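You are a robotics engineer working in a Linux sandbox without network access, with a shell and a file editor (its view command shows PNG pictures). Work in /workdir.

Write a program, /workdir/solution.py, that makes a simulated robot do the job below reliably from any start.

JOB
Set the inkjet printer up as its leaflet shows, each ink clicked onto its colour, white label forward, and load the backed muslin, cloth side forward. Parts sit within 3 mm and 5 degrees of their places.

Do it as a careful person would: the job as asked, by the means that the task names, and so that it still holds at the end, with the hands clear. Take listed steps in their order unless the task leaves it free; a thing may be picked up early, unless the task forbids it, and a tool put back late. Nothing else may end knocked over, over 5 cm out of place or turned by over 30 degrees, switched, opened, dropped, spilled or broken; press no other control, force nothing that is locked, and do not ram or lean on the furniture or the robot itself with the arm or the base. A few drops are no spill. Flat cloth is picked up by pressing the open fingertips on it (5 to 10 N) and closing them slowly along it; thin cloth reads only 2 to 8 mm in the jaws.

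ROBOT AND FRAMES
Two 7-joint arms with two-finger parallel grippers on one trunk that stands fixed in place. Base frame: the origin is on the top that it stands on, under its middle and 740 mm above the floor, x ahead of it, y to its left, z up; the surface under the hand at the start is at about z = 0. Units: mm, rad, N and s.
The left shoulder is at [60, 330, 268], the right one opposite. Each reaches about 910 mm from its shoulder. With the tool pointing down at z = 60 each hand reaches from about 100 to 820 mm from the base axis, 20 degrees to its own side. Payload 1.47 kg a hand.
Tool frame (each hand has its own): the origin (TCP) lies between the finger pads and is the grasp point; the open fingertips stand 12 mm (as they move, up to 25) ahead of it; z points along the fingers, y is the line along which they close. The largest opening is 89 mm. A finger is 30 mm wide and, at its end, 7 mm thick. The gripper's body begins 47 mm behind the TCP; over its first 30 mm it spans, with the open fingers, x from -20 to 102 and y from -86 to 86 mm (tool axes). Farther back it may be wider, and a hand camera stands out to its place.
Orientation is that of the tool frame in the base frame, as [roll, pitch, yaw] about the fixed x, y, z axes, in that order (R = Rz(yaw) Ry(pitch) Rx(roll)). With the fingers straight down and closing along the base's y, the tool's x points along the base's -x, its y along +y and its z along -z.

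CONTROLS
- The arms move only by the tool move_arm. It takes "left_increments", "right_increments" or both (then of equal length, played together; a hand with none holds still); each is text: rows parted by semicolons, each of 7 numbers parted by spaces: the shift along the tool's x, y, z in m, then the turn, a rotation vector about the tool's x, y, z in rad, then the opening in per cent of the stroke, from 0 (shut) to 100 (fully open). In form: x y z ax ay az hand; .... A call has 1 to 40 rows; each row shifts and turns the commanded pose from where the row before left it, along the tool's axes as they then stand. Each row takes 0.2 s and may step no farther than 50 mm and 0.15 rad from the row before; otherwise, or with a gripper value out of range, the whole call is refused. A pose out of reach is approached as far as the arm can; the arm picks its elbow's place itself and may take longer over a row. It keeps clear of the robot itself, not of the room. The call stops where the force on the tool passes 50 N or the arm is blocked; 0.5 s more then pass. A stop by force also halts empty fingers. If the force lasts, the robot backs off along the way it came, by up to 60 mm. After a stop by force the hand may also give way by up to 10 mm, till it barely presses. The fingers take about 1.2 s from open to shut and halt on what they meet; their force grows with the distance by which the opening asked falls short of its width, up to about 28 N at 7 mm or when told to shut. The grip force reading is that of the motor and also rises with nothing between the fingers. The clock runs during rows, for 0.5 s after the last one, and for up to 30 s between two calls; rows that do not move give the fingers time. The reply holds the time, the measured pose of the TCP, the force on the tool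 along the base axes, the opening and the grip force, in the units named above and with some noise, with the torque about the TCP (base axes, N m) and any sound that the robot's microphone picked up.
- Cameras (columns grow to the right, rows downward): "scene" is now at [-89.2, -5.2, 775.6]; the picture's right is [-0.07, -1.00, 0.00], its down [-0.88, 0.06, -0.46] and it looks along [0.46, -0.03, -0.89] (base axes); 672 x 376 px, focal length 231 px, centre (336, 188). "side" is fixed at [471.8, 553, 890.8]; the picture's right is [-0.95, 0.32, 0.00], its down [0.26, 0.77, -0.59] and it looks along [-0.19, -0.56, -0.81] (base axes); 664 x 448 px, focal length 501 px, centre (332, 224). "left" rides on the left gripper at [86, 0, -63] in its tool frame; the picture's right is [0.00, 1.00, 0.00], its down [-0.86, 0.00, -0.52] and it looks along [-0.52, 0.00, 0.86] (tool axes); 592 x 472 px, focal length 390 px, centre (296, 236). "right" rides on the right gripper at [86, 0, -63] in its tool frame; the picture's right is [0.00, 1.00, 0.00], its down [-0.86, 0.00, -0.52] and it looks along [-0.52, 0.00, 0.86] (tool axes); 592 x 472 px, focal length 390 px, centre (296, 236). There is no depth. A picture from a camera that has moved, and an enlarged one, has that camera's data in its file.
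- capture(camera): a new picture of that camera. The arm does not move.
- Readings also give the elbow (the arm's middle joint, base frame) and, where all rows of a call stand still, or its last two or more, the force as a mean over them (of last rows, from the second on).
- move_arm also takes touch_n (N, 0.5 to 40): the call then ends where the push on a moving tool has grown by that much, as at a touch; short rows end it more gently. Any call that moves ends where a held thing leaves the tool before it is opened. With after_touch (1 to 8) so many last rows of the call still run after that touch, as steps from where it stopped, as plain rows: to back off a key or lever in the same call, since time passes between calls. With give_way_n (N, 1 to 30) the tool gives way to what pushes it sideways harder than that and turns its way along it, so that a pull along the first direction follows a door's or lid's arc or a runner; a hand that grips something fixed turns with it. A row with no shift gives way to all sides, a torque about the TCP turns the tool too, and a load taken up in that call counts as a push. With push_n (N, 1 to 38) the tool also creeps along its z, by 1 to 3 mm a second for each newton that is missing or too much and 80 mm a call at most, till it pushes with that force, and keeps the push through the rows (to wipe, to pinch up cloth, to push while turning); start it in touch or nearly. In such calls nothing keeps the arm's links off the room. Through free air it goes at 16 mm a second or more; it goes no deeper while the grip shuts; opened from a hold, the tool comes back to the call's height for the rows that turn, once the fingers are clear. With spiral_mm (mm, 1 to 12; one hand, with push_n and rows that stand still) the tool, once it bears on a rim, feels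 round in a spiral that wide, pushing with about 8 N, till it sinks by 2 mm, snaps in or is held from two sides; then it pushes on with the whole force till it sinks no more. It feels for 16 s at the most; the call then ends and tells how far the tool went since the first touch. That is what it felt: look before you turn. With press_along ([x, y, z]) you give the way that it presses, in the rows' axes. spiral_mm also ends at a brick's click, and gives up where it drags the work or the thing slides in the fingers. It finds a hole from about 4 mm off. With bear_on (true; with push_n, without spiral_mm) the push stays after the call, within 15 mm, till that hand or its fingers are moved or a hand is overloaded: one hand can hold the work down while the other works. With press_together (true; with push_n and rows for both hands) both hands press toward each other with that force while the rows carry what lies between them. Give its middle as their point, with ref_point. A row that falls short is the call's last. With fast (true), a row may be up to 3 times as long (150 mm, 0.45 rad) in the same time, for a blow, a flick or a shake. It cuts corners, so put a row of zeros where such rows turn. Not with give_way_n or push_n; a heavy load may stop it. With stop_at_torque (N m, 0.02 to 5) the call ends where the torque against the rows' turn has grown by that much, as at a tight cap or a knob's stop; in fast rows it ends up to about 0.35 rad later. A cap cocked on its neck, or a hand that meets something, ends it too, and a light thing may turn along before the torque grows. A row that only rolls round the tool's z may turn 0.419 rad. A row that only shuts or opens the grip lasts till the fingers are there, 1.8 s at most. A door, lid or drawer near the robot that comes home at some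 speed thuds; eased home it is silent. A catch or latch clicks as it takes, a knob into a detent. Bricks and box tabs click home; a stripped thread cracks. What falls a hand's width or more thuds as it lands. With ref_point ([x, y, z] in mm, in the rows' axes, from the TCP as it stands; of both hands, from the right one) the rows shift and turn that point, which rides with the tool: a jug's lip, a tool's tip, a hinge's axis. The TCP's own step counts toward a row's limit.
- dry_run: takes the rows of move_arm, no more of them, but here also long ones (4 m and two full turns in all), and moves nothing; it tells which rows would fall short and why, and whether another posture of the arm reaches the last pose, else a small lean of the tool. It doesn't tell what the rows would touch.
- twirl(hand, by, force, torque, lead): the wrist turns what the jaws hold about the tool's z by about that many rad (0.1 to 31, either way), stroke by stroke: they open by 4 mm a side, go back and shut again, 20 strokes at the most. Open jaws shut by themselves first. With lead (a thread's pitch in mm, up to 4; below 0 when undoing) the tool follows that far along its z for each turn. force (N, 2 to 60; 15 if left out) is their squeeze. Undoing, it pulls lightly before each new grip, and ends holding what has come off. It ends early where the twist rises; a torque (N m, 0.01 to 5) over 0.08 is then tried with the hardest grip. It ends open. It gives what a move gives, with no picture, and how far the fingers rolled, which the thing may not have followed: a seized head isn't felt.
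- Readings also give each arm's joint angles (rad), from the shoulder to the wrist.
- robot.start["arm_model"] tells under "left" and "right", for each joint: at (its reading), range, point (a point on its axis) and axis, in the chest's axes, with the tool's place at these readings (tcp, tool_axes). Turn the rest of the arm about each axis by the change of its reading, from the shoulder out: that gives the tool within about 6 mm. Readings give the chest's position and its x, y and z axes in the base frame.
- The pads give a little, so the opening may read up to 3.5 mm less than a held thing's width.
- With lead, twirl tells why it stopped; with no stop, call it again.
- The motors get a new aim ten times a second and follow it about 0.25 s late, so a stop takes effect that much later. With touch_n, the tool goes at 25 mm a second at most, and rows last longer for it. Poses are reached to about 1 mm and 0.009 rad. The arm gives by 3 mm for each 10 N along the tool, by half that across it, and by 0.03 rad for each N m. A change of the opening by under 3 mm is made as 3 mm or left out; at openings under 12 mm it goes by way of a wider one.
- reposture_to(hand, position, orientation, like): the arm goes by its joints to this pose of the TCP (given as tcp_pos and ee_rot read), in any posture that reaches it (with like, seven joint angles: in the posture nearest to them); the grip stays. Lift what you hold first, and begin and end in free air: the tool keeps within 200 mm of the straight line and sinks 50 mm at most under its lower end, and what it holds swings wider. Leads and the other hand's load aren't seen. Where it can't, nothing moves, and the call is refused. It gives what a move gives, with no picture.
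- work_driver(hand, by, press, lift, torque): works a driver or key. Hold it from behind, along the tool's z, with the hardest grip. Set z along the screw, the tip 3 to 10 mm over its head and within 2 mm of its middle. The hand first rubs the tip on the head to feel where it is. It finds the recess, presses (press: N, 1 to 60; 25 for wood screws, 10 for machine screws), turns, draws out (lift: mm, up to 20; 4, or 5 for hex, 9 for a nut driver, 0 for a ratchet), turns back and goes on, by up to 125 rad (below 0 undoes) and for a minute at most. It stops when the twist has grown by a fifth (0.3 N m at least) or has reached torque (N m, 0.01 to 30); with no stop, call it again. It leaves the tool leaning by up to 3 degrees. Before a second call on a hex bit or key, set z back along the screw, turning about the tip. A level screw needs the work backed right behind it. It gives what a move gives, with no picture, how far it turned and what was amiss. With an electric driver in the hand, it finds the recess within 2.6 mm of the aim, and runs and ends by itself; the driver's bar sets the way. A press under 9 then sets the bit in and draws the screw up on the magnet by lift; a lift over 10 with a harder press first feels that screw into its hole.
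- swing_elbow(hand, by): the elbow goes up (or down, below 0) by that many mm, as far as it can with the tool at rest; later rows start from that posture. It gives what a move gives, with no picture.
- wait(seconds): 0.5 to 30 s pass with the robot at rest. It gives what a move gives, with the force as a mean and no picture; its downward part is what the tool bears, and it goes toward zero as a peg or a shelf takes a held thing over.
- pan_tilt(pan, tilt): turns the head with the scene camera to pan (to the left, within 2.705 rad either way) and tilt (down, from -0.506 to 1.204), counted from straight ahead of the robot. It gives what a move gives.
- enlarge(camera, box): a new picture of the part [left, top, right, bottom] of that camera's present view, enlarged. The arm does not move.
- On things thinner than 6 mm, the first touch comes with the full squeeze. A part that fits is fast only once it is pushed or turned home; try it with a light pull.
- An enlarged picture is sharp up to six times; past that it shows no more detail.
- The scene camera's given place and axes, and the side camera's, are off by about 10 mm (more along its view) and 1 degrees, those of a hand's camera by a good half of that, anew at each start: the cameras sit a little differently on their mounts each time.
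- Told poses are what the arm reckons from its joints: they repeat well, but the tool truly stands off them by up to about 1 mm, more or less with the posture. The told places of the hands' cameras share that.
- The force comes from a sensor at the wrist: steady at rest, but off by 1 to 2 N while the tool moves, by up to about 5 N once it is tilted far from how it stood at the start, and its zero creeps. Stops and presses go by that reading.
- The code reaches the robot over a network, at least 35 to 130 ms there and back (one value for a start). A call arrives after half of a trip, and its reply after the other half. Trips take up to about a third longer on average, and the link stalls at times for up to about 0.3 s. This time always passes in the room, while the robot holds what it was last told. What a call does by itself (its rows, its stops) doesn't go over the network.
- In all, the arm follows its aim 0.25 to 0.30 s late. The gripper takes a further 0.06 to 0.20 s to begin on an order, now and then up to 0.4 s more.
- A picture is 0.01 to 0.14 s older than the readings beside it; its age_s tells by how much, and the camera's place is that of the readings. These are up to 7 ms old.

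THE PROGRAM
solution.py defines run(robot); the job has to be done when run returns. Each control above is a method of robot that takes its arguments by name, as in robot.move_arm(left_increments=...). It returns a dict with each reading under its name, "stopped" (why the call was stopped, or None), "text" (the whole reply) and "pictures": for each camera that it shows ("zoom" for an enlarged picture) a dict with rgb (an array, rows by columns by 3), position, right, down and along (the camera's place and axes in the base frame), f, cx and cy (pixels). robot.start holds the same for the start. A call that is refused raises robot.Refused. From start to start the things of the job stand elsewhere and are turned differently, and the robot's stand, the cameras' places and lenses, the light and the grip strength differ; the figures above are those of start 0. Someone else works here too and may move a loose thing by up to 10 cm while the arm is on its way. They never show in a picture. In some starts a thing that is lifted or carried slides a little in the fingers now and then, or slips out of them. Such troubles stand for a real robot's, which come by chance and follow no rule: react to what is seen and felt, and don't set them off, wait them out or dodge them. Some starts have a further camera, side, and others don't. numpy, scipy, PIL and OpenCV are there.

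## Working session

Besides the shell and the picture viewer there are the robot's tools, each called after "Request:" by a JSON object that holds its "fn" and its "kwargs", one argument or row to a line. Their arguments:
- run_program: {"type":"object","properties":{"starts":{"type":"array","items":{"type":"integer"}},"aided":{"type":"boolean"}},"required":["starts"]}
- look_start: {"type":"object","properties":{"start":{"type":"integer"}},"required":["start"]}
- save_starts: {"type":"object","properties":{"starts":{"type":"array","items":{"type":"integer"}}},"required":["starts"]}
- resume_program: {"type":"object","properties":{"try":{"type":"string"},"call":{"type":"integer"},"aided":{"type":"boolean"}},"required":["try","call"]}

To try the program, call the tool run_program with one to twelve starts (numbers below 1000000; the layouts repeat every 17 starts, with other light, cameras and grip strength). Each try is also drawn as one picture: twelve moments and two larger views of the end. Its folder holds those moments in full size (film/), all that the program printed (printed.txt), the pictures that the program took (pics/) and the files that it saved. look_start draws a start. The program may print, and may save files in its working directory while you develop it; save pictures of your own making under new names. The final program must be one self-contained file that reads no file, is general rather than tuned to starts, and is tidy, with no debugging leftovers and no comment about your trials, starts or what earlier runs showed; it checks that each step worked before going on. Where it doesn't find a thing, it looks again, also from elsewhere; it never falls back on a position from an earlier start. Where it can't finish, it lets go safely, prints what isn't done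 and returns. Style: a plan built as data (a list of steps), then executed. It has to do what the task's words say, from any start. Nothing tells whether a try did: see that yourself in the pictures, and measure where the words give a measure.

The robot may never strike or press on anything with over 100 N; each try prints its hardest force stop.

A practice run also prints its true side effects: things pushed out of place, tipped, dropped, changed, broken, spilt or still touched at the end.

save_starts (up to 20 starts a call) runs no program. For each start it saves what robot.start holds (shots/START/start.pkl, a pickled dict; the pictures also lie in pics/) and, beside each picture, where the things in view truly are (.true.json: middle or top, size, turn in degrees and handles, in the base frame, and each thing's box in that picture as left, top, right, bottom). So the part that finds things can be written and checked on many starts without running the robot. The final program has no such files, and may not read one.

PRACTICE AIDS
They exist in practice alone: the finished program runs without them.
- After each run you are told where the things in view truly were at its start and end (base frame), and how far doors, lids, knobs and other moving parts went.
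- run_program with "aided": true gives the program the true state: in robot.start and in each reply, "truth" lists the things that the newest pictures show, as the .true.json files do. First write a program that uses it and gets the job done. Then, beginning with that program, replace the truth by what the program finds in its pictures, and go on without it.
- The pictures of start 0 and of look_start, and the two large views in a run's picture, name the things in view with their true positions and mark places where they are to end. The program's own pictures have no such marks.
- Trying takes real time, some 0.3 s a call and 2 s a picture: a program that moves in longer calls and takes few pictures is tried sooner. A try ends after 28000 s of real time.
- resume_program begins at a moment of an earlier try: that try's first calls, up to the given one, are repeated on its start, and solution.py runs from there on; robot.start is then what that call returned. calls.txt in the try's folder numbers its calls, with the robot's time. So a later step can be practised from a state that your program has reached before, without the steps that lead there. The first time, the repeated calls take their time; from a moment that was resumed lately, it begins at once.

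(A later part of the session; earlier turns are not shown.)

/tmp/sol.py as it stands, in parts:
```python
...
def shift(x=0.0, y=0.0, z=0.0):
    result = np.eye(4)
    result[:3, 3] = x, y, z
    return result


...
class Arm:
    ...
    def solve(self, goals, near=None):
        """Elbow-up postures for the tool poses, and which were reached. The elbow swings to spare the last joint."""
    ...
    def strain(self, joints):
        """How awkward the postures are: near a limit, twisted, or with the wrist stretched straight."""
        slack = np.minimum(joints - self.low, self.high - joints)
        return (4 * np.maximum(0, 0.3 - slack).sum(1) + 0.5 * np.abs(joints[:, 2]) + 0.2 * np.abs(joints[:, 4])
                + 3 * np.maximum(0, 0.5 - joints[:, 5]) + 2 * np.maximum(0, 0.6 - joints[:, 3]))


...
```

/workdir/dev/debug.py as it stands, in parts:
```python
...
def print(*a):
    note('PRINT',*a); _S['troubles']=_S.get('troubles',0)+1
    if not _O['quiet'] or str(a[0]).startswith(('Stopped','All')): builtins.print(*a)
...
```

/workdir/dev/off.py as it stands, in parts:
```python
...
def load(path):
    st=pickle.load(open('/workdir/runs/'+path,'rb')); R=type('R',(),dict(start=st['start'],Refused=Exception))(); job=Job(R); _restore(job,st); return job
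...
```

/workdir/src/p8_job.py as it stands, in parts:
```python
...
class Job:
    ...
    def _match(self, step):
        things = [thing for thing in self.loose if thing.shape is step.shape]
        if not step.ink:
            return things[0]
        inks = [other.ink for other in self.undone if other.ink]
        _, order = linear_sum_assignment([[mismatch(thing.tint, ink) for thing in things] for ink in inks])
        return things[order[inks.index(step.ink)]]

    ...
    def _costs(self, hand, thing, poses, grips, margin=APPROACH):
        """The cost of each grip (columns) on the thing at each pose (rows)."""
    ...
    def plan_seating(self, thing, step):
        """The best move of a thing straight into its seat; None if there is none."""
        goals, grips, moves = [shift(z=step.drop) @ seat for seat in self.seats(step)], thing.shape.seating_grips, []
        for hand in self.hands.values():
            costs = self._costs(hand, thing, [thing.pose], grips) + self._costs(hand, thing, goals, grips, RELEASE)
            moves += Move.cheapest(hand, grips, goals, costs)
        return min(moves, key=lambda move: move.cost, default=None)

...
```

```bash
cd /workdir && cat dev/debug.py dev/stub.py dev/build.py dev/sum.sh dev/ed.py dev/off.py dev/o.py; cat dev/opts.txt dev/resume.txt
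```

```text
# development wrapper: logs notes, saves overlays and snapshots; executed after the sources
import pickle,os,time,builtins,traceback
np.set_printoptions(suppress=True,precision=2,linewidth=200)
_moves=open('moves.txt','w',buffering=1); _log=open('log.txt','w',buffering=1); _S=dict(calls=0,t=0,truth={},n=0,job=None,snap=0)
def _fmt(a):
    if isinstance(a,Thing): return a.name
    if isinstance(a,(float,np.floating)): return f'{a:.2f}'
    if isinstance(a,np.ndarray) and a.shape==(4,4):
        return f"({a[0,3]:.1f},{a[1,3]:.1f},{a[2,3]:.1f}|{math.degrees(math.atan2(a[1,0],a[0,0])):.0f}/{math.degrees(math.acos(np.clip(a[2,2],-1,1))):.0f})"
    if isinstance(a,np.ndarray) and a.shape==(6,): return '[%.1f %.1f %.1f|%.1f %.1f %.1f]'%(*a[:3],*np.degrees(a[3:]))
    return ' '.join(str(a).split())
def note(*a):
    out=[]
    for x in a:
        if isinstance(x,Picture):
            _S['n']+=1; im=(255*(x.rgb[...,::-1]/255.)**.7).astype(np.uint8).copy(); th,P=a[1],a[2]
            for u in x.project(carry(P,visible_edges(th.outline,P,x,_S['job'].scene.bodies([th]))[0])): cv2.circle(im,tuple(int(round(v*16)) for v in u),16,(0,255,0),-1,cv2.LINE_AA,4)
            cv2.imwrite(f"o{_S['n']:03d}.jpg",im); out.append(f"o{_S['n']}")
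        else: out.append(_fmt(x))
    if len(a)>2 and isinstance(a[1],Thing) and _S['truth']:
        c=min(_S['truth'].values(),key=lambda t:np.linalg.norm(a[2][:3,3]-t['centre'])); out.append(f"~{c['name'][:6]}{_fmt(a[2][:3,3]-c['centre'])}")
    _log.write(f"{_S['calls']} {_S['t']:.0f}s "+' '.join(out)+'\n')
_O=dict(cpu=700,troubles=8,only=range(9),quiet=True); _O.update(eval(open('/workdir/dev/opts.txt').read()))
def print(*a):
    note('PRINT',*a); _S['troubles']=_S.get('troubles',0)+1
    if not _O['quiet'] or str(a[0]).startswith(('Stopped','All')): builtins.print(*a)
class _Proxy:
    def __init__(s,r): s._r=r; s.start=r.start; s.Refused=r.Refused
    def __getattr__(s,n):
        f=getattr(s._r,n)
        def g(**k):
            _S['calls']+=1
            try: o=f(**k)
            except s.Refused as e: _S['calls']-=1; note('REFUSED',n,str(e)[:200]); raise
            _S['t']=o.get('time_s',_S['t'])
            h=k.get('hand') or next((x for x in HANDS if x+'_increments' in k),None)
            if h and h+'_tcp_pos' in o:
                rows=np.array([[float(v) for v in q.split()] for q in k[h+'_increments'].split(';')]) if h+'_increments' in k else None
                what=f"{len(rows)}r {(rows[:,:3].sum(0)*1000).round(1)} {rows[:,3:6].sum(0).round(2)} g{rows[-1,6]:.0f}" if rows is not None else np.round(k.get('position',0),1)
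                _moves.write(' '.join(f"{_S['calls']} {n[:4]} {h[0]} {what} {[(a,b) for a,b in k.items() if a.endswith('_n')] or ''} -> {o[h+'_tcp_pos']} {o[h+'_ee_rot']} F{o[h+'_contact_force']} gap{o[h+'_finger_gap']} q{np.round(o[h+'_joint angles'],2)} {str(o.get('stopped') or '')[:60]}".split())+'\n')
            for t in o.get('truth') or []: _S['truth'][t['name']]=t
            if o.get('stopped') and 'touch_n' not in k or o.get('heard'): note('EVENT',n,o.get('stopped'),o.get('heard'))
            return o
        return g
_run=run; _Job=Job
class Job(_Job):
    def __init__(s,robot): _Job.__init__(s,robot); _S['job']=s
    def advance(s,step):
        st=dict(things=[dict(t.__dict__,shape=None) for t in s.scene.things],printer=s.scene.printer.pose,trays=[t.pose for t in s.scene.trays],
                keep=(s.scene.keep_out.frames,s.scene.keep_out.halves),fit=(s.scene.fittings.frames,s.scene.fittings.halves),undone=[p.name for p in s.undone],
                cams={n:(h.camera.seat,h.camera.offset,h.opening) for n,h in s.hands.items()},start=_S['start'])
        pickle.dump(st,open(f"state{_S['calls']}.pkl",'wb')); note('STATE',step.name)
        if time.process_time()>_O['cpu'] or _S.get('troubles',0)>_O['troubles']: raise KeyboardInterrupt('dev limit')
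        return _Job.advance(s,step)
    def work_through(s,steps):
        if steps[0].number in _O['only']: _Job.work_through(s,steps)
def _restore(job,st):
    for t,d in zip(job.scene.things,st['things']): 
        t.__dict__.update(d,shape=t.shape)
        if d.get('seated') and t.seat is None:
            p=min((p for p in PLAN if p.shape is t.shape),key=lambda p:apart(st['printer']@shift(*(p.seat if not p.ink else np.add(p.seat,(-35,-36,48)))),t.pose)[0])
            t.seat=min((shift(*(p.seat if not p.ink else np.add(p.seat,(-35,-36,48))))@e for e in p.ends),key=lambda s:apart(st['printer']@s,t.pose)[1])
    sc=job.scene; sc.printer.pose=st['printer']; sc.trays=[Thing('tray',TRAY,p) for p in st['trays']]; sc.keep_out=Boxes(*st['keep']); sc.fittings=Boxes(*st['fit'])
    job.undone=[p for p in PLAN if p.name in st['undone']]
    for n,h in job.hands.items(): h.camera.seat,h.camera.offset,h.opening=st['cams'][n]
def run(robot):
    r=_Proxy(robot); t0=time.process_time()
    try:
        if 'arm_model' in robot.start and robot.start['time_s']<1:
            _S['start']={k:v for k,v in robot.start.items() if k!='pictures'}; _S['start']['pictures']={h:dict(robot.start['pictures'][h],rgb=np.zeros((472,592,3),np.uint8)[:,:,:0]) for h in HANDS}
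            _run(r)
        else:
            K=os.getcwd().split('start')[-1].split('_')[0]; path=[p for p in open('/workdir/dev/resume.txt').read().split() if f'start{K}' in p][-1]
            st=pickle.load(open(path,'rb')); _S['start']=st['start']; _S['calls']=int(path.split('state')[-1][:-4]); r.start=st['start']; job=Job(r); _restore(job,st)
            for h in job.hands.values(): h.reading=robot.start
            if os.path.exists('/workdir/dev/hook.py'): exec(compile(open("/workdir/dev/hook.py").read(),"hook","exec"),dict(globals(),job=job,robot=r))
            try:
                for _,steps in itertools.groupby(list(job.undone),key=lambda step:step.number): job.work_through(list(steps))
            except Trouble as e: print('Stopped:',e)
            job.withdraw(); print('undone',[p.name for p in job.undone])
    except KeyboardInterrupt: note('DEV LIMIT'); builtins.print('dev limit')
    except Exception: note('CRASH'); _log.write(traceback.format_exc()); builtins.print('CRASH',traceback.format_exc()[-300:])
    note('END cpu',time.process_time()-t0)
import glob
for f in sorted(glob.glob('/workdir/src/p*.py'))+['/workdir/dev/debug.py']: exec(compile(open(f).read(),f,'exec'))
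import glob,re,sys
text=''.join(open(f).read() for f in sorted(glob.glob('/workdir/src/p*.py')))
text=''.join(l for l in text.splitlines(True) if not l.strip().startswith('note('))
compile(text,'solution.py','exec')
open(sys.argv[1] if len(sys.argv)>1 else '/workdir/solution.py','w').write(text)
print(len(text.splitlines()),'lines; longest',max(map(len,text.splitlines())))
# usage: sum.sh dir pattern-start n
grep -v " view \|marks\|inspected\|STATE\| host \| second " $1/log.txt | sed -n "/$2/,\$p" | sed 's/ink cartridge/ink/; s/  */ /g; s/EVENT move_arm//; s/the commanded pose is now the measured one//; s/ [0-9]*s / /; s/\[\([^]]*\)\] \[[-0-9., ]*\]$/[\1]/' | cut -c1-${4:-120} | head -$3
def sub(f,a,b,n=1):
    import glob; f=glob.glob(f'/workdir/src/p{f}_*')[0] if isinstance(f,int) else f
    s=open(f).read(); assert s.count(a)>=1,(f,a); open(f,'w').write(s.replace(a,b) if n==0 else s.replace(a,b,n))
def between(f,a,b,new):
    import glob; f=glob.glob(f'/workdir/src/p{f}_*')[0] if isinstance(f,int) else f
    s=open(f).read(); i=s.index(a); j=s.index(b,i) if b else len(s); open(f,'w').write(s[:i]+new+s[j:])
# offline job from a state pickle
exec(open('/workdir/dev/lib.py').read())
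def note(*a): pass
src=open('/workdir/dev/debug.py').read(); exec(src[src.index('def _restore'):src.index('def run(robot)')])
def load(path):
    st=pickle.load(open('/workdir/runs/'+path,'rb')); R=type('R',(),dict(start=st['start'],Refused=Exception))(); job=Job(R); _restore(job,st); return job
def near(job,x,y): return min((t for t in job.scene.things if t.pose is not None),key=lambda t:np.hypot(t.pose[0,3]-x,t.pose[1,3]-y))
import json
from PIL import Image
def pic(job,run,name,hand=None):
    b=f'/workdir/runs/{run}/pics/{name}'; d=json.load(open(b+'.json')); d['rgb']=np.array(Image.open(b+'.png').convert('RGB'))
    hand=hand or name.split('_')[1]; p=Picture(d,job.hands[hand].camera,NOTHING); p.raw=d['rgb']; return p
import sys,cv2,numpy as np
d=sys.argv[1]; ims=[cv2.imread(f'/workdir/runs/{d}/o{int(n):03d}.jpg') for n in sys.argv[3:]]; s=float(sys.argv[2])
ims=[cv2.resize(i,(int(592*s),int(472*s)),interpolation=cv2.INTER_AREA) for i in ims]; c=max(1,min(len(ims),int(1250//(592*s))))
while len(ims)%c: ims.append(ims[0]*0)
cv2.imwrite('/workdir/view/m.png',np.vstack([np.hstack(ims[k:k+c]) for k in range(0,len(ims),c)]))
dict(cpu=600,troubles=9)
/workdir/runs/018_start17/state286.pkl
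```

```bash
cd /workdir && for s in 19 22; do echo == $s; grep -n "EVENT\|PRINT\| top \| push \|wedge" runs/024_start$s/log.txt | cut -c1-190 | head -60; done; ls runs/024_start19 | grep -v "^o\|^state"
```

```text
== 19
137:468 666s wedge -7.02 [-3.5, 4.6, 16.7] None
138:478 681s top 4.47 [0.5, -0.6, 0.5]
139:479 683s EVENT move_arm None snap
140:479 683s push -0.13 [-1.2, 4.0, 35.7]
141:481 684s PRINT black ink: the left hand fell short: None
148:503 721s top 0.17 [0.5, -0.2, 0.9]
190:664 945s wedge -1.53 [-1.7, -4.2, 15.7] None
191:674 959s top 6.77 [0.7, 0.7, 0.1]
192:675 960s EVENT move_arm stopped in row 6 (right hand): the force on the tool passed its limit at 50 N (the readings are from after the stop); the commanded pose is now the measured one s
193:675 960s push 0.77 [0.1, -0.3, 1.5]
194:677 965s top 0.27 [0.8, 0.6, 0.3]
211:724 1028s wedge -3.23 [-4.0, 4.4, 23.8] None
212:734 1043s top 8.07 [-0.4, -0.5, 0.9]
213:735 1044s EVENT move_arm None snap
214:735 1044s push -0.33 [-3.1, 4.4, 35.4]
215:737 1046s PRINT blue ink: the left hand fell short: None
222:761 1080s top 0.37 [0.0, -0.1, 0.7]
239:810 1145s wedge -1.63 [-5.7, -7.0, 23.3] None
240:826 1167s top 9.67 [0.8, 0.9, -0.2]
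241:827 1169s EVENT move_arm None snap
242:827 1169s push -0.13 [-2.3, -4.6, 34.8]
243:829 1171s PRINT pink ink: the right hand fell short: None
250:853 1206s top 0.67 [1.0, 1.0, 0.0]
281:960 1343s wedge -2.24 [-2.0, -3.5, 16.0] None
282:976 1366s top 6.17 [0.8, 1.1, -0.6]
283:977 1368s EVENT move_arm stopped in row 6 (right hand): the force on the tool passed its limit at 50 N (the readings are from after the stop); the commanded pose is now the measured one 
284:977 1368s push 0.47 [0.1, 0.4, 1.0]
285:979 1372s top 0.47 [1.2, 1.2, -0.5]
306:1049 1475s EVENT move_arm stopped in row 5 (left hand): the held thing left the tool; the commanded pose is now the measured one None
307:1049 1475s PRINT red ink: the ink cartridge slipped out of the fingers
326:1122 1569s wedge -2.33 [-2.4, 5.6, 19.8] None
327:1132 1583s top 8.77 [0.9, 0.2, 0.2]
328:1133 1585s EVENT move_arm None snap
329:1133 1585s push -0.33 [0.6, 1.9, 26.4]
330:1136 1590s top 0.27 [0.7, 0.2, 0.3]
405:1436 1998s PRINT All steps are done.
== 22
157:547 761s wedge -0.95 [-7.1, 1.7, 25.4] None
158:550 766s PRINT black ink: the black ink does not go into its seat
180:640 879s wedge -3.89 [-3.5, 1.7, 17.3] None
181:650 894s top 5.57 [0.2, -0.3, 1.3]
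182:651 896s EVENT move_arm None snap
183:651 896s push -0.03 [-3.3, 4.1, 35.4]
184:654 900s top 0.47 [0.1, 0.2, 1.2]
238:856 1165s wedge -5.52 [-2.8, 4.8, 16.8] None
239:866 1179s top 5.57 [-0.3, 0.1, 0.7]
240:867 1181s EVENT move_arm None snap
241:867 1181s push -0.03 [-2.7, -2.0, 26.4]
242:870 1186s top 0.17 [-0.3, -0.3, 0.3]
309:1137 1505s PRINT pink ink: the pink ink does not go into its seat
329:1211 1603s wedge -2.42 [-6.7, 7.9, 27.2] None
330:1221 1617s top 8.97 [-0.8, -0.4, 0.6]
331:1222 1619s EVENT move_arm None snap
332:1222 1619s push 0.17 [-5.6, 3.3, 35.8]
333:1224 1621s PRINT pink ink: the left hand fell short: None
340:1244 1655s top 0.37 [-0.8, 0.1, 0.9]
378:1388 1857s wedge -3.07 [-5.1, 10.2, 27.4] None
379:1398 1872s top 8.17 [-0.6, -0.7, 0.3]
380:1399 1873s EVENT move_arm stopped in row 5 (left hand): the force on the tool passed its limit at 50 N (the readings are from after the stop); the commanded pose is now the measured one 
381:1399 1873s push 0.97 [1.0, -0.4, 2.1]
382:1401 1877s top 0.57 [-0.8, -0.6, 0.2]
408:1494 2007s wedge -3.07 [-4.4, 6.2, 25.9] None
409:1504 2022s top 7.37 [-0.6, -0.7, 0.4]
410:1505 2024s EVENT move_arm None snap
411:1505 2024s push 0.07 [-4.2, 3.4, 36.0]
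412:1507 2026s PRINT red ink: the left hand fell short: None
419:1531 2061s top -0.13 [-0.3, -0.6, 0.8]
454:1663 2247s wedge -4.10 [-6.1, 6.5, 22.8] None
455:1679 2271s top 8.07 [0.3, -0.9, 0.3]
456:1680 2272s EVENT move_arm None snap
457:1680 2272s push -0.13 [-3.3, 4.0, 36.9]
458:1682 2274s PRINT grey ink: the left hand fell short: None
465:1705 2309s top 0.17 [0.1, -0.5, 0.8]
516:1885 2562s PRINT All steps are done.
calls.txt
film
film.png
log.txt
pics
printed.txt
solution.py
```

```bash
cd /workdir && sed -n 372,392p runs/024_start18/calls.txt | cut -c1-260; grep -n "^3[5-9][0-9] " runs/024_start18/log.txt | cut -c1-200
```

```text
372 555.9 s move_arm
373 556.9 s move_arm
374 558.5 s move_arm
375 559.6 s move_arm
376 562.0 s reposture_to
377 563.1 s wait
378 564.0 s move_arm
379 564.9 s move_arm
380 566.0 s move_arm
381 568.3 s reposture_to
382 569.4 s wait
383 570.4 s move_arm
384 570.5 s capture
385 571.9 s move_arm
386 572.7 s move_arm
387 573.5 s move_arm
388 574.4 s move_arm
389 578.2 s move_arm
390 580.7 s move_arm
391 581.7 s move_arm
392 582.8 s move_arm
108:352 527s view print head (242.2,200.5,49.0|-90/0) 0.89 o54 ~print [-0.78 -0.47 0.96]
109:355 532s view print head (242.2,200.6,48.8|-90/0) 0.89 o55 ~print [-0.82 -0.45 0.84]
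110:355 532s marks [ 1.21 -0.46]
111:355 532s inspected print head (242.2,200.6,48.8|-90/0) 0.89 ~print [-0.82 -0.45 0.84]
112:355 532s advance print head None 0.71 0.84 0.18
113:355 532s STATE black ink
114:355 532s advance black ink [0.19 0.19 0.19] 311.91 -36.84 1.25
115:365 545s hover ink cartridge (303.7,-59.8,26.0|-89/0) 0.84 o56 right [-0. 0. -1.] ~black [-0.27 -0.81 -0. ]
116:379 565s PRINT black ink: the right hand fell short: None
117:384 570s hold ink cartridge (303.9,-60.1,96.1|-89/0) 0.74 o57 [0.3 0.3 0.2|0.1 0.0 -0.0] ~black [-0.13 -0.09 0.14]
118:390 581s down ink cartridge (303.8,-59.1,26.1|-89/0) 0.14 ~black [-0.23 -0.09 0.14]
119:395 589s STATE black ink
120:399 594s view ink cartridge (304.0,-59.6,26.0|-89/0) 0.90 o58 ~black [ 0.01 -0.57 -0. ]
```

```bash
cd /workdir && cat runs/024_start19/printed.txt | head; cat runs/024_start22/printed.txt | head; ls -la runs/024_start18/*.pkl | head -20; cat dev/lib.py | head -30; cat dev/plan.sh
```

```text
All steps are done.
All steps are done.
-rw-r--r-- 1 agent agent 29721 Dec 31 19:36 runs/024_start18/state217.pkl
-rw-r--r-- 1 agent agent 29878 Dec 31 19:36 runs/024_start18/state226.pkl
-rw-r--r-- 1 agent agent 30204 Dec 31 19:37 runs/024_start18/state270.pkl
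-rw-r--r-- 1 agent agent 30361 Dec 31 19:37 runs/024_start18/state277.pkl
-rw-r--r-- 1 agent agent 30687 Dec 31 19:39 runs/024_start18/state346.pkl
-rw-r--r-- 1 agent agent 30844 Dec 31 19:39 runs/024_start18/state355.pkl
-rw-r--r-- 1 agent agent 31167 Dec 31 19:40 runs/024_start18/state395.pkl
-rw-r--r-- 1 agent agent 31167 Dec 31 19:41 runs/024_start18/state444.pkl
-rw-r--r-- 1 agent agent 31167 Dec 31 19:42 runs/024_start18/state489.pkl
-rw-r--r-- 1 agent agent 31167 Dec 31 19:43 runs/024_start18/state538.pkl
-rw-r--r-- 1 agent agent 31167 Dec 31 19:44 runs/024_start18/state587.pkl
-rw-r--r-- 1 agent agent 31167 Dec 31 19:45 runs/024_start18/state636.pkl
-rw-r--r-- 1 agent agent 31167 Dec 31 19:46 runs/024_start18/state685.pkl
-rw-r--r-- 1 agent agent 31167 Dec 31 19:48 runs/024_start18/state734.pkl
-rw-r--r-- 1 agent agent 31167 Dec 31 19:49 runs/024_start18/state783.pkl
-rw-r--r-- 1 agent agent 31167 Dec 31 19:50 runs/024_start18/state832.pkl
-rw-r--r-- 1 agent agent 28945 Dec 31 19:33 runs/024_start18/state99.pkl
import pickle,glob,time,sys,os
for f in sorted(glob.glob('/workdir/src/p*.py')): exec(compile(open(f).read(),f,'exec'))
np.set_printoptions(suppress=True,precision=2,linewidth=200)
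def rpose(r,h):
    P=shift(*r[h+'_tcp_pos']); P[:3,:3]=Rotation.from_euler('xyz',r[h+'_ee_rot']).as_matrix(); return P
def dataset(k):
    D=pickle.load(open(sorted(glob.glob(f'/workdir/runs/*_start{k}/data.pkl'))[-1],'rb')); s=D['start']
    cams={h:Camera(inverse(rpose(s,h))@camera_frame(s['pictures'][h])) for h in HANDS}; arms={h:Arm(s,h) for h in HANDS}; out=[]
    for d in D['pics']:
        h=d['hand']; r=d['reading']; g=r[h+'_finger_gap']
        p=Picture(d,cams[h],finger_boxes(g).grown(1.5).at(rpose(r,h))+arms['left'].column+arms['right'].column); p.tag=d['tag']; p.hand=h; p.raw=d['rgb']; out.append(p)
    return out,cams,D['truth']
def tpose(t): return shift(*t['centre'])@turn('z',t['yaw'])
def yaw(P): return math.degrees(math.atan2(P[1,0],P[0,0]))
def overlay(p,items,solids=NOTHING,crop=None,scale=1.0,gamma=.7):
    im=(255*(np.asarray(p.raw if hasattr(p,'raw') else p.rgb)[...,::-1]/255.)**gamma).astype(np.uint8); o=np.zeros(2)
    if crop is not None:
        c,w=crop; c=p.project(np.array([c],float))[0]; w=w*p.focal/np.linalg.norm(p.eye-crop[0]); scale=scale/(2*w); o=c-w
        im=cv2.warpAffine(im,np.array([[scale,0,-o[0]*scale],[0,scale,-o[1]*scale]]),(int(round(2*w*scale)),)*2,flags=cv2.INTER_CUBIC)
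    else: im=cv2.warpAffine(im,np.array([[scale,0,0],[0,scale,0.]]),tuple((p.size*scale).astype(int)),flags=cv2.INTER_CUBIC)
    for sh,P in items:
        pts=visible_edges(sh,P,p,solids)[0]
        for u in (p.project(carry(P,pts))-o)*scale: cv2.circle(im,tuple(int(round(v*16)) for v in u),14,(0,255,0),-1,cv2.LINE_AA,4)
    return im
def show(ims,cols,name='/workdir/view/m.png'):
    h=max(i.shape[0] for i in ims);w=max(i.shape[1] for i in ims); M=np.zeros((h*((len(ims)+cols-1)//cols),w*cols,3),np.uint8)
    for k,i in enumerate(ims): M[k//cols*h:,k%cols*w:][:i.shape[0],:i.shape[1]]=i
    cv2.imwrite(name,M)
SETS=[17,18,19,20,21,22,23,24,25,26]
export OMP_NUM_THREADS=1 OPENBLAS_NUM_THREADS=1; cd /workdir; (python3 dev/t_plan.py 0 1 2 3 4 5 6 7 8 > /tmp/a.txt 2>&1 &  python3 dev/t_plan.py 9 10 11 12 13 14 15 16 > /tmp/b.txt 2>&1; wait); cat /tmp/a.txt /tmp/b.txt
```

```bash
cd /workdir && cat > dev/t12.py <<'E'
exec(open('/workdir/dev/off.py').read())
np.set_printoptions(suppress=True,precision=2,linewidth=200)
job=load('024_start18/state355.pkl')
step=[s for s in PLAN if s.name=='black ink'][0]
thing=job._match(step)
m=job.plan_seating(thing,step)
print(m.hand.name,m.cost,m.goal[:3,3])
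h=m.hand
for P in (thing.pose,m.goal):
    T=P@m.grip.pose
    q,r=h.arm.solve(T[None]); q2,r2=h.arm.solve((shift(z=70)@T)[None],q)
    print(T[:3,3],q,r,q2,r2,h.arm.strain(q))
print(h.arm.low,h.arm.high)
for hand in job.hands.values():
    g=thing.shape.seating_grips
    print(hand.name,job._costs(hand,thing,[thing.pose],g),job._costs(hand,thing,[m.goal],g,RELEASE))
E
python3 dev/t12.py
```

```text
right 8.86084631823111e-05 [242.34 245.55  73.84]
[305.36 -59.93  62.93] [[ 0.83 -0.03 -0.    2.62  0.    0.55 -2.33]] [ True] [[ 0.83 -0.21 -0.    2.56  0.    0.79 -2.33]] [ True] [0.]
[242.34 245.55 110.77] [[ 1.26  0.57  0.    1.61  0.    0.97 -1.87]] [ True] [[ 1.26  0.49  0.    1.52  0.    1.14 -1.87]] [ True] [0.]
[-3.01 -1.98 -3.01 -0.01 -3.01 -1.62 -3.01] [3.01 2.02 3.01 3.12 3.01 3.07 3.01]
right [[0. 0.]] [[0. 0.]]
left [[0. 0.]] [[3.43 1.53]]
```

```bash
cd /workdir && echo "/workdir/runs/024_start18/state355.pkl" > dev/resume.txt && echo "dict(cpu=600,troubles=0)" > dev/opts.txt && cp dev/stub.py solution.py
```

```text
(no output)
```

Request:
{"fn": "resume_program", "kwargs": {
  "try": "024_start18",
  "call": 355,
  "aided": true
}}

```text
start 18: the program ran to its end; ended at 592 s after 44 calls; force stops 0; side effects: none; picture: runs/025_start18/film.png
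truly, at the start (base frame, mm): inkjet printer middle [280.0, 166.0, 48.0], turned -90.0 degrees; feed roller middle [444.0, -126.0, 22.0], turned -89.0 degrees; waste ink pad middle [247.0, -130.0, 28.0], turned -8.0 degrees; print head middle [374.0, -88.0, 17.0], turned -89.0 degrees; printer cover middle [277.0, 470.0, 16.0], turned -90.0 degrees; sheet support middle [440.0, 470.0, 59.0], turned -90.0 degrees; backed muslin sheet middle [392.0, 470.0, 80.0], turned -90.0 degrees; black ink cartridge middle [306.0, -59.0, 26.0], turned -89.0 degrees; grey ink cartridge middle [170.0, -52.0, 7.0], turned -56.0 degrees; blue ink cartridge middle [308.0, -129.0, 26.0], turned -89.0 degrees; pink ink cartridge middle [121.0, -213.0, 7.0], turned 129.0 degrees; yellow ink cartridge middle [351.0, -209.0, 13.0], turned 19.0 degrees; red ink cartridge middle [239.0, -198.0, 13.0], turned 87.0 degrees; ink tank board middle [340.0, -129.0, 15.0], turned -89.0 degrees; printer leaflet middle [615.0, -152.0, 133.0], turned -90.0 degrees; printer cover board middle [335.0, 470.0, 17.0], turned -90.0 degrees
truly, at the end (base frame, mm): inkjet printer middle [280.0, 166.0, 48.0], turned -90.0 degrees; feed roller middle [302.0, 166.0, 66.0], turned -90.0 degrees; waste ink pad middle [243.0, 94.0, 56.0], turned 90.0 degrees; print head middle [243.0, 201.0, 48.0], turned -90.0 degrees; printer cover middle [277.0, 470.0, 16.0], turned -90.0 degrees; sheet support middle [440.0, 470.0, 59.0], turned -90.0 degrees; backed muslin sheet middle [392.0, 470.0, 80.0], turned -90.0 degrees; black ink cartridge middle [305.0, -58.0, 26.0], turned -89.0 degrees; grey ink cartridge middle [168.0, -52.0, 7.0], turned -55.0 degrees; blue ink cartridge middle [306.0, -129.0, 26.0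], turned -89.0 degrees; pink ink cartridge middle [121.0, -213.0, 7.0], turned 129.0 degrees; yellow ink cartridge middle [349.0, -209.0, 13.0], turned -12.0 degrees; red ink cartridge middle [237.0, -198.0, 13.0], turned 153.0 degrees; green t-shirt middle [326.0, -412.0, 32.0], its own corners (two of the hem, then the upper outer ends) [[331.0, -491.0, 1.0], [322.0, -419.0, 1.0], [424.0, -362.0, 1.0], [249.0, -467.0, 1.0]], the middle of its top edge [348.0, -328.0, 5.0], 20% lying open; printer cover board middle [335.0, 470.0, 17.0], turned -90.0 degrees
dev limit
```

```bash
cd /workdir && sed -n 18,28p runs/025_start18/moves.txt | cut -c1-250; python3 - <<'E'
import pickle,numpy as np
st=pickle.load(open('/workdir/runs/024_start18/state355.pkl','rb'))
print(st['start']['arm_model']['right']['point'],st['start']['arm_model']['left']['point'][0])
E
```

```text
378 move r 3r [ -0.3 -0.2 100. ] [ 0. -0. -0.] g0 -> [242.4, 245.9, 259.3] [3.14, -0.004, 3.134] F[0.3, 0.1, 0.5] gap14.4 q[ 1.25 0.46 0.01 1.34 0. 1.34 -1.87]
379 move r 3r [ 0.2 -0.4 78.9] [ 0. 0. -0.] g0 -> [242.1, 245.3, 258.4] [3.141, -0.004, 3.134] F[0.2, -0.1, -0.2] gap14.4 q[ 1.25 0.46 0.01 1.34 0. 1.34 -1.87]
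380 move r 2r [ -0.6 -0.4 -39.8] [ 0. 0. -0.] g0 -> [243.0, 244.2, 297.1] [-3.14, -0.006, 3.134] F[0.0, 0.2, -0.3] gap14.4 q[ 1.25 0.46 0.02 1.22 -0. 1.46 -1.87]
381 repo r [303.2 -59.9 172.6] -> [303.5, -60.5, 172.3] [3.142, -0.003, -3.117] F[-0.2, 0.2, -0.4] gap14.4 q[ 0.84 -0.28 -0. 2.5 0. 0.93 -2.33]
383 move r 2r [ 0.2 0.2 39.8] [-0. 0. 0.] g0 -> [303.0, -59.7, 133.0] [-3.141, -0.005, -3.126] F[-0.4, -0.1, 0.1] gap14.4 q[ 0.83 -0.21 0. 2.56 0. 0.8 -2.32]
384 move r 1r [-0.2 -0.2 0.4] [-0. 0. -0.01] g0 -> [303.2, -59.9, 133.0] [3.141, -0.005, -3.117] F[-0.2, 0.1, 0.1] gap14.4 q[ 0.84 -0.21 0. 2.56 0. 0.8 -2.33]
385 move r 1r [ 0. -0. 0.4] [0. 0. 0.] g0 -> [303.9, -59.9, 132.6] [3.141, -0.003, -3.117] F[-0.2, 0.0, -0.2] gap14.4 q[ 0.83 -0.21 0. 2.56 0. 0.79 -2.33]
386 move r 1r [0.7 0. 0. ] [0. 0. 0.] g0 -> [302.9, -60.3, 132.2] [-3.142, -0.005, -3.128] F[-0.2, 0.0, 0.1] gap14.4 q[ 0.83 -0.21 0. 2.56 0. 0.79 -2.32]
387 move r 1r [-0.3 0.4 -0.4] [ 0. 0. -0.01] g0 -> [302.6, -59.3, 132.2] [-3.141, -0.005, -3.117] F[0.3, -0.1, -0.5] gap14.4 q[ 0.84 -0.21 0. 2.56 0. 0.79 -2.33]
389 move r 1r [-0.2 -0.2 -1. ] [-0. 0. 0.] g0 -> [303.5, -58.8, 133.1] [-3.138, -0.012, -3.117] F[-0.1, -0.2, -0.4] gap14.4 q[ 0.84 -0.2 0. 2.55 0.01 0.8 -2.34]
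390 move r 1r [ 0.7 -0.6 -0.1] [-0. -0. 0.] g0 -> [303.0, -60.4, 133.8] [-3.138, -0.012, -3.128] F[0.1, 0.3, -0.2] gap14.4 q[ 0.83 -0.21 0. 2.55 0.01 0.81 -2.33]
[[60.0, -330.0, 0.0], [60.0, -330.0, 0.0], [-0.2, -395.3, 279.2], [40.0, -365.4, 294.9], [318.1, -151.2, 306.3], [318.1, -151.2, 306.3], [377.8, -104.1, 209.4]] [60.0, 330.0, 0.0]
```

```bash
cd /workdir && sed -n '120,184p' runs/024_start22/log.txt | grep -v " view \|marks" | sed 's/ink cartridge/ink/' | cut -c1-150
```

```text
400 591s host printer (308.0,48.4,0.0|-14/0) 0.67 o62 [0.3 -0.2 0.0|0.0 0.0 -0.0] ~inkjet[ 1.05 0.41 -48. ]
400 591s host print head (265.5,21.9,48.0|-14/0) 0.59 o63 [0.3 -0.2 0.0|0.0 -0.0 -0.0] ~print [ 1.48 -0.06 0. ]
400 591s hold ink (219.7,27.1,92.0|-14/3) 0.50 o64 [0.3 -7.4 5.9|-3.3 0.0 -0.0] ~black [-1.26 -9.85 9.02]
405 597s insert (0, 0) 12.33 [0.7 -1.2 23.3|0.3 0.1 -0.2] [0.6, -0.5, 1.5]
410 601s insert (-1, 0) 12.43 [-0.6 -1.0 23.4|0.1 -0.0 -0.2] [0.6, 0.1, 2.0]
415 606s insert (1, 0) 12.53 [1.1 0.4 23.5|0.3 -0.0 0.0] [0.7, -0.1, 1.5]
420 610s insert (0, -1) 11.53 [-1.1 -2.0 22.6|-0.4 -0.0 -0.1] [0.8, 0.1, 1.6]
425 615s insert (0, 1) 11.93 [0.6 1.0 22.9|-0.1 -0.0 0.1] [0.8, -0.1, 1.9]
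427 616s host printer (308.1,48.3,0.0|-14/0) 0.66 o65 [0.1 -0.1 0.0|0.0 0.0 -0.0] ~inkjet[ 1.08 0.33 -48. ]
427 616s host print head (265.5,22.0,48.0|-14/0) 0.64 o66 [0.2 -0.0 0.0|-0.0 -0.0 -0.0] ~print [ 1.48 -0.95 0. ]
427 616s hold ink (221.6,32.0,87.6|-14/1) 0.55 o67 [0.0 -0.9 1.9|0.9 0.0 -0.0] ~black [ -1.4 -11.97 8.62]
434 625s insert (0, 0) 3.87 [0.7 -1.9 14.9|-0.3 -0.3 -0.0] [0.3, -0.6, 1.4]
439 631s insert (-1, 0) 4.07 [-0.9 -0.2 15.1|0.0 0.3 0.0] [0.9, -0.8, 1.0]
444 636s insert (1, 0) 4.17 [0.6 0.1 15.1|0.1 0.3 0.0] [0.6, -0.3, 1.0]
449 642s insert (0, -1) 3.87 [-0.1 -1.6 14.9|-0.2 -0.3 -0.0] [0.5, -0.4, 1.0]
454 648s insert (0, 1) 4.07 [0.4 1.2 15.0|0.3 -0.1 -0.0] [0.9, -0.3, 1.1]
459 654s insert (-1, -1) 4.07 [-1.2 -1.0 15.0|0.2 0.3 0.0] [0.8, -0.8, 1.0]
464 659s insert (-1, 1) 4.17 [-0.3 1.7 15.1|0.2 -0.1 -0.0] [0.3, -0.8, 1.0]
469 665s insert (1, -1) 3.77 [0.7 -1.3 14.7|0.2 -0.2 0.1] [0.7, -0.5, 1.1]
474 671s insert (1, 1) 4.27 [0.4 1.3 15.2|0.2 0.1 -0.0] [0.3, -0.3, 1.1]
476 672s host printer (307.9,48.3,0.0|-14/0) 0.67 o68 [-0.2 -0.1 0.0|-0.0 0.0 -0.0] ~inkjet[ 0.86 0.31 -48. ]
476 672s host print head (265.4,22.0,48.0|-14/0) 0.64 o69 [0.4 -0.1 0.0|-0.0 -0.0 -0.0] ~print [ 1.39 -1.03 0. ]
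476 672s hold ink (222.6,36.2,85.7|-14/1) 0.47 o70 [0.2 3.4 -0.3|-1.1 -0.0 0.0] ~black [-1.38 -7.82 -0.28]
481 679s insert (0, 0) 2.65 [0.7 -0.6 13.6|0.0 0.2 0.0] [0.5, -0.3, 1.2]
486 685s insert (-1, 0) 2.95 [-0.9 -0.0 13.9|0.3 -0.3 0.1] [0.6, -0.5, 1.2]
491 691s insert (1, 0) 2.95 [0.7 -0.0 14.0|-0.2 0.1 -0.0] [0.4, -0.4, 0.9]
496 697s insert (0, -1) 2.55 [0.4 -1.6 13.5|0.2 0.2 0.1] [0.6, -0.8, 0.6]
501 703s insert (0, 1) 2.95 [-0.1 1.3 13.9|0.4 -0.2 0.1] [0.4, -0.6, 1.3]
506 709s insert (-1, -1) 2.65 [-0.9 -1.4 13.7|-0.2 0.2 0.1] [0.8, -0.6, 1.1]
511 715s insert (-1, 1) 3.15 [-0.9 1.7 14.1|0.2 0.2 0.1] [0.6, -1.1, 1.4]
516 722s insert (1, -1) 2.35 [0.6 -1.8 13.3|0.2 0.2 0.1] [0.8, -0.9, 1.0]
521 728s insert (1, 1) 2.85 [0.6 1.0 13.8|0.2 0.1 0.1] [0.1, -0.6, 1.1]
526 734s insert (-2, 0) 2.95 [-0.9 0.5 13.9|0.1 -0.1 0.0] [1.8, -1.3, 0.6]
531 739s insert (2, 0) 5.45 [2.0 0.3 16.4|0.4 -0.3 0.1] [0.5, -0.4, 0.6]
536 745s insert (0, -2) 2.35 [-0.2 -2.7 13.4|-0.2 0.2 0.1] [0.5, -0.7, 0.8]
541 751s insert (0, 2) 3.35 [0.3 2.8 14.4|-0.1 -0.3 0.1] [0.6, -0.6, 0.9]
546 758s insert (0, 0) 2.55 [-0.3 -0.9 13.6|-0.2 0.2 -0.4] [0.5, -0.9, 1.0]
547 761s wedge -0.95 [-7.1, 1.7, 25.4] None
550 766s PRINT black ink: the black ink does not go into its seat
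557 772s hold ink (329.0,-154.6,99.4|-60/16) 0.47 o71 [-0.9 9.8 2.3|15.9 0.0 -0.0] ~black [2.04 0.37 0.38]
563 783s down ink (321.0,-160.5,25.5|-60/0) -0.54 ~black [ 0.96 0.49 -0.53]
569 791s STATE black ink
575 798s inspected ink (319.7,-159.0,26.0|-59/0) 0.89 ~black [0.68 1.97 0. ]
575 798s advance black ink [0.2 0.19 0.2 ] 215.69 -36.00 45.05
586 813s hover ink (320.8,-160.2,26.0|-60/0) 0.81 o74 left [-0. -0.01 -1. ] ~black [1.84 0.77 0.01]
603 833s host printer (308.2,48.8,0.0|-14/0) 0.78 o75 [0.2 0.5 0.0|0.0 0.0 0.1] ~inkjet[ 1.15 0.79 -48. ]
603 833s host print head (265.2,22.9,48.0|-14/0) 0.63 o76 [-0.2 0.3 0.0|0.0 -0.0 0.0] ~print [ 1.16 -0.11 0. ]
603 833s hold ink (221.7,30.5,146.5|-15/1) 0.58 o77 [1.2 -2.4 3.0|1.2 0.0 -0.0] ~black [ 0.67 -1.47 2.53]
609 841s host printer (307.9,48.6,0.0|-14/0) 0.65 o78 [-0.2 -0.2 0.0|-0.0 0.0 -0.0] ~inkjet[ 0.88 0.64 -48. ]
609 841s host print head (265.0,22.3,48.0|-14/0) 0.57 o79 [0.0 -0.1 0.0|-0.0 -0.0 -0.0] ~print [ 1.05 -0.73 0. ]
609 841s hold ink (221.4,33.3,85.6|-14/2) 0.55 o80 [-0.3 -1.1 -0.7|-2.3 0.0 -0.0] ~black [ 0.38 -2.66 2.61]
614 847s insert (0, 0) 7.91 [0.3 0.0 18.9|0.2 -0.1 -0.3] [-0.4, -0.2, 1.4]
619 852s insert (-1, 0) 6.11 [-0.1 -1.6 17.1|-0.4 -0.2 -0.2] [-0.1, -3.6, 0.7]
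624 858s insert (-2, 0) 7.21 [-1.5 -0.9 18.2|-0.2 0.2 0.1] [1.6, -0.8, 1.3]
629 864s insert (-1, -1) 3.41 [-0.8 -2.3 14.4|-0.5 0.1 0.1] [1.1, -1.5, 0.1]
634 869s insert (-2, -1) 4.01 [-0.9 -2.4 15.0|-0.4 0.2 -0.1] [1.0, -3.2, 0.9]
639 875s insert (-1, -1) 4.11 [-1.0 -2.1 15.1|-0.4 -0.3 -0.2] [0.0, -2.8, 0.0]
640 879s wedge -3.89 [-3.5, 1.7, 17.3] None
650 894s top 5.57 [0.2, -0.3, 1.3]
651 896s EVENT move_arm None snap
651 896s push -0.03 [-3.3, 4.1, 35.4]
654 900s top 0.47 [0.1, 0.2, 1.2]
```

```bash
cd /workdir && python3 dev/o.py 024_start22 0.7 64 67 70 71 77 80; sed -n '108,120p;243,312p' runs/024_start22/log.txt | grep -v " view \|marks\| host " | sed 's/ink cartridge/ink/' | cut -c1-130
```

```text
350 526s hold ink (321.7,-160.3,96.2|-60/0) 0.78 o55 [0.6 1.0 0.4|0.0 -0.0 0.0] ~black [0.73 0.74 0.24]
356 536s down ink (320.3,-159.7,26.2|-60/0) 0.04 ~black [0.28 0.33 0.19]
359 540s STATE black ink
366 548s inspected ink (319.8,-159.1,26.0|-60/0) 0.88 ~black [0.77 0.87 0. ]
366 548s advance black ink [0.17 0.18 0.19] 216.56 -37.24 45.22
377 563s hover ink (320.9,-160.1,26.0|-60/0) 0.81 o58 left [ 0.01 0. -1. ] ~black [ 1.92 -0.1 0. ]
394 584s hold ink (221.9,29.4,146.9|-15/2) 0.46 o61 [0.8 -4.2 3.0|-2.0 0.0 0.0] ~black [ 0.93 -2.64 2.93]
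871 1188s STATE blue ink
878 1198s inspected ink (256.6,24.6,62.2|-15/0) 0.80 ~blue i[1.56 0.61 0.17]
878 1198s advance blue ink [0.1 0.68 0.95] 0.45 0.17 0.22
878 1198s STATE pink ink
878 1198s advance pink ink [1.03 0.47 0.69] 276.87 -49.00 92.75
889 1217s hover ink (246.9,-254.8,13.0|17/90) 0.85 o103 right [-0.49 -0.1 -0.87] ~pink i[0.89 1.23 0.03]
905 1236s hold ink (303.6,-204.1,82.8|-45/89) 0.61 o104 [0.1 0.5 1.9|0.0 0.9 -0.0] ~pink i[-0.39 0.91 -0.23]
911 1246s down ink (306.1,-204.6,13.6|56/90) 0.61 ~pink i[ 0.12 0.37 -0.4 ]
914 1250s STATE pink ink
921 1258s inspected ink (306.1,-204.4,13.0|88/90) 0.90 ~pink i[0.09 1.65 0. ]
921 1258s advance pink ink [0.9 0.43 0.66] 226.78 -49.00 98.91
929 1268s hover ink (306.1,-204.2,13.0|68/90) 0.85 o107 right [ 0.25 -0.44 -0.87] ~pink i[0.11 1.84 0.03]
946 1290s hold ink (351.4,-159.5,95.8|-60/0) 0.75 o108 [0.8 1.3 -0.2|-0.0 0.0 0.0] ~pink i[ 1.45 0.48 -0.24]
952 1300s down ink (349.4,-160.2,26.5|-60/0) 0.63 ~pink i[1.36 0.83 0.53]
955 1304s STATE pink ink
962 1312s inspected ink (348.7,-159.4,26.0|-60/0) 0.93 ~pink i[0.73 1.57 0. ]
962 1312s advance pink ink [0.88 0.26 0.62] 194.62 -36.00 45.27
973 1328s hover ink (349.9,-160.6,26.0|-60/0) 0.80 o111 left [ 0. -0.01 -1. ] ~pink i[1.95 0.44 0. ]
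990 1348s hold ink (272.6,14.9,146.1|-14/2) 0.65 o114 [0.8 -4.9 3.5|-2.0 0.0 0.0] ~pink i[ 0.62 -4.05 3.08]
996 1356s hold ink (274.1,21.7,85.1|-14/3) 0.63 o117 [0.4 2.3 -0.1|3.7 0.0 -0.0] ~pink i[ 1.15 -1.26 3.1 ]
1001 1362s insert (0, 0) 7.52 [0.3 -0.4 18.5|0.1 -0.2 0.0] [-0.5, -1.6, 0.5]
1006 1368s insert (-1, 0) 3.92 [-0.6 -0.7 14.9|-0.2 -0.3 -0.1] [0.1, -3.2, -1.3]
1011 1373s insert (-2, 0) 5.62 [-1.6 -0.8 16.6|-0.2 0.1 -0.2] [0.2, -1.6, 0.0]
1016 1379s insert (-1, -1) 3.52 [-0.6 -1.9 14.5|-0.1 -0.0 -0.1] [0.5, -0.5, -1.0]
1021 1385s insert (-1, 1) 6.52 [0.1 0.2 17.5|-0.3 -0.3 -0.1] [-0.5, -1.0, -0.6]
1023 1386s hold ink (272.1,19.4,86.5|-14/4) 0.65 o120 [-0.2 -1.9 0.1|-4.2 0.0 0.0] ~pink i[ 0.05 -3.63 3.49]
1028 1391s insert (0, 0) 8.23 [-0.0 0.2 19.2|-0.2 0.3 -0.0] [-0.8, -0.2, 0.3]
1033 1396s insert (-1, 0) 8.33 [-0.5 -0.2 19.3|0.0 0.0 -0.3] [-0.4, -0.3, 0.6]
1038 1401s insert (1, 0) 8.23 [1.0 0.1 19.2|0.0 0.1 0.1] [-0.7, -0.1, 0.2]
1043 1406s insert (0, -1) 7.43 [-0.3 -2.5 18.4|0.0 0.1 -0.3] [-0.7, -0.9, 0.2]
1048 1411s insert (0, 1) 8.53 [0.7 1.6 19.5|0.0 0.1 0.1] [-0.8, -0.1, 0.3]
1053 1416s insert (-1, -1) 8.23 [-1.6 -1.0 19.2|0.0 0.1 0.1] [-0.3, -0.2, -0.1]
1058 1420s insert (-1, 1) 8.13 [-1.0 1.5 19.1|0.1 0.0 0.1] [-0.4, 0.0, 0.5]
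1063 1426s insert (1, -1) 7.03 [1.4 -2.7 18.0|-0.2 -0.0 0.0] [-1.0, -1.3, 0.0]
1068 1431s insert (2, -1) 7.33 [2.3 -2.5 18.3|0.3 0.0 -0.3] [-0.3, -1.1, 0.0]
1070 1432s hold ink (274.5,19.3,85.5|-14/1) 0.63 o123 [0.2 0.2 -0.0|1.1 0.0 -0.0] ~pink i[ 0.49 -3.67 2.51]
1075 1438s insert (0, 0) 8.48 [-0.0 0.2 19.5|0.1 -0.3 -0.4] [-0.6, -0.6, 0.7]
1080 1442s insert (-1, 0) 8.58 [-1.0 0.1 19.6|-0.0 0.4 -0.2] [-0.7, -0.2, 0.6]
1085 1447s insert (1, 0) 8.68 [0.3 -0.7 19.7|-0.5 0.3 0.3] [-0.5, -0.4, 0.7]
1090 1453s insert (0, -1) 4.28 [-0.5 -3.1 15.3|-0.3 0.3 -0.2] [-0.3, -3.6, -1.0]
1095 1458s insert (-1, -1) 6.08 [-1.1 -2.9 17.1|-0.1 -0.0 0.2] [-0.6, -3.6, -0.5]
1100 1464s insert (1, -1) 6.18 [0.9 -3.2 17.2|-0.1 0.2 -0.1] [-1.0, -2.3, -0.4]
1105 1470s insert (0, -2) 4.88 [0.2 -3.0 15.9|-0.2 -0.0 0.2] [-0.5, -1.0, 0.1]
1110 1476s insert (-1, -2) 3.68 [-1.0 -3.5 14.7|0.0 -0.0 -0.2] [0.0, -1.2, 0.5]
1115 1481s insert (1, -2) 4.98 [0.3 -3.6 16.0|0.0 -0.0 0.3] [-0.5, -0.3, 0.8]
1120 1487s insert (-2, -1) 4.18 [-1.2 -3.0 15.2|-0.6 -0.3 -0.3] [-0.6, -3.1, -1.3]
1125 1492s insert (0, 1) 8.68 [-0.6 1.8 19.7|-0.3 0.1 -0.1] [-0.2, -0.8, 0.5]
1130 1497s insert (2, -1) 5.48 [0.9 -3.1 16.5|-0.3 0.2 -0.0] [-1.1, -1.3, -0.1]
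1135 1502s insert (-2, 0) 8.48 [-2.4 -0.4 19.5|0.4 -0.1 -0.0] [-0.2, -0.1, 0.6]
1137 1505s PRINT pink ink: the pink ink does not go into its seat
1145 1512s hold ink (352.9,-157.9,93.6|-60/2) 0.70 o124 [-0.5 3.4 -2.2|1.5 -0.0 0.0] ~pink i[0.92 0.11 0.58]
1151 1522s down ink (350.3,-160.5,27.0|-60/0) 0.97 ~pink i[ 1.26 -0.54 0.97]
1157 1532s STATE pink ink
```

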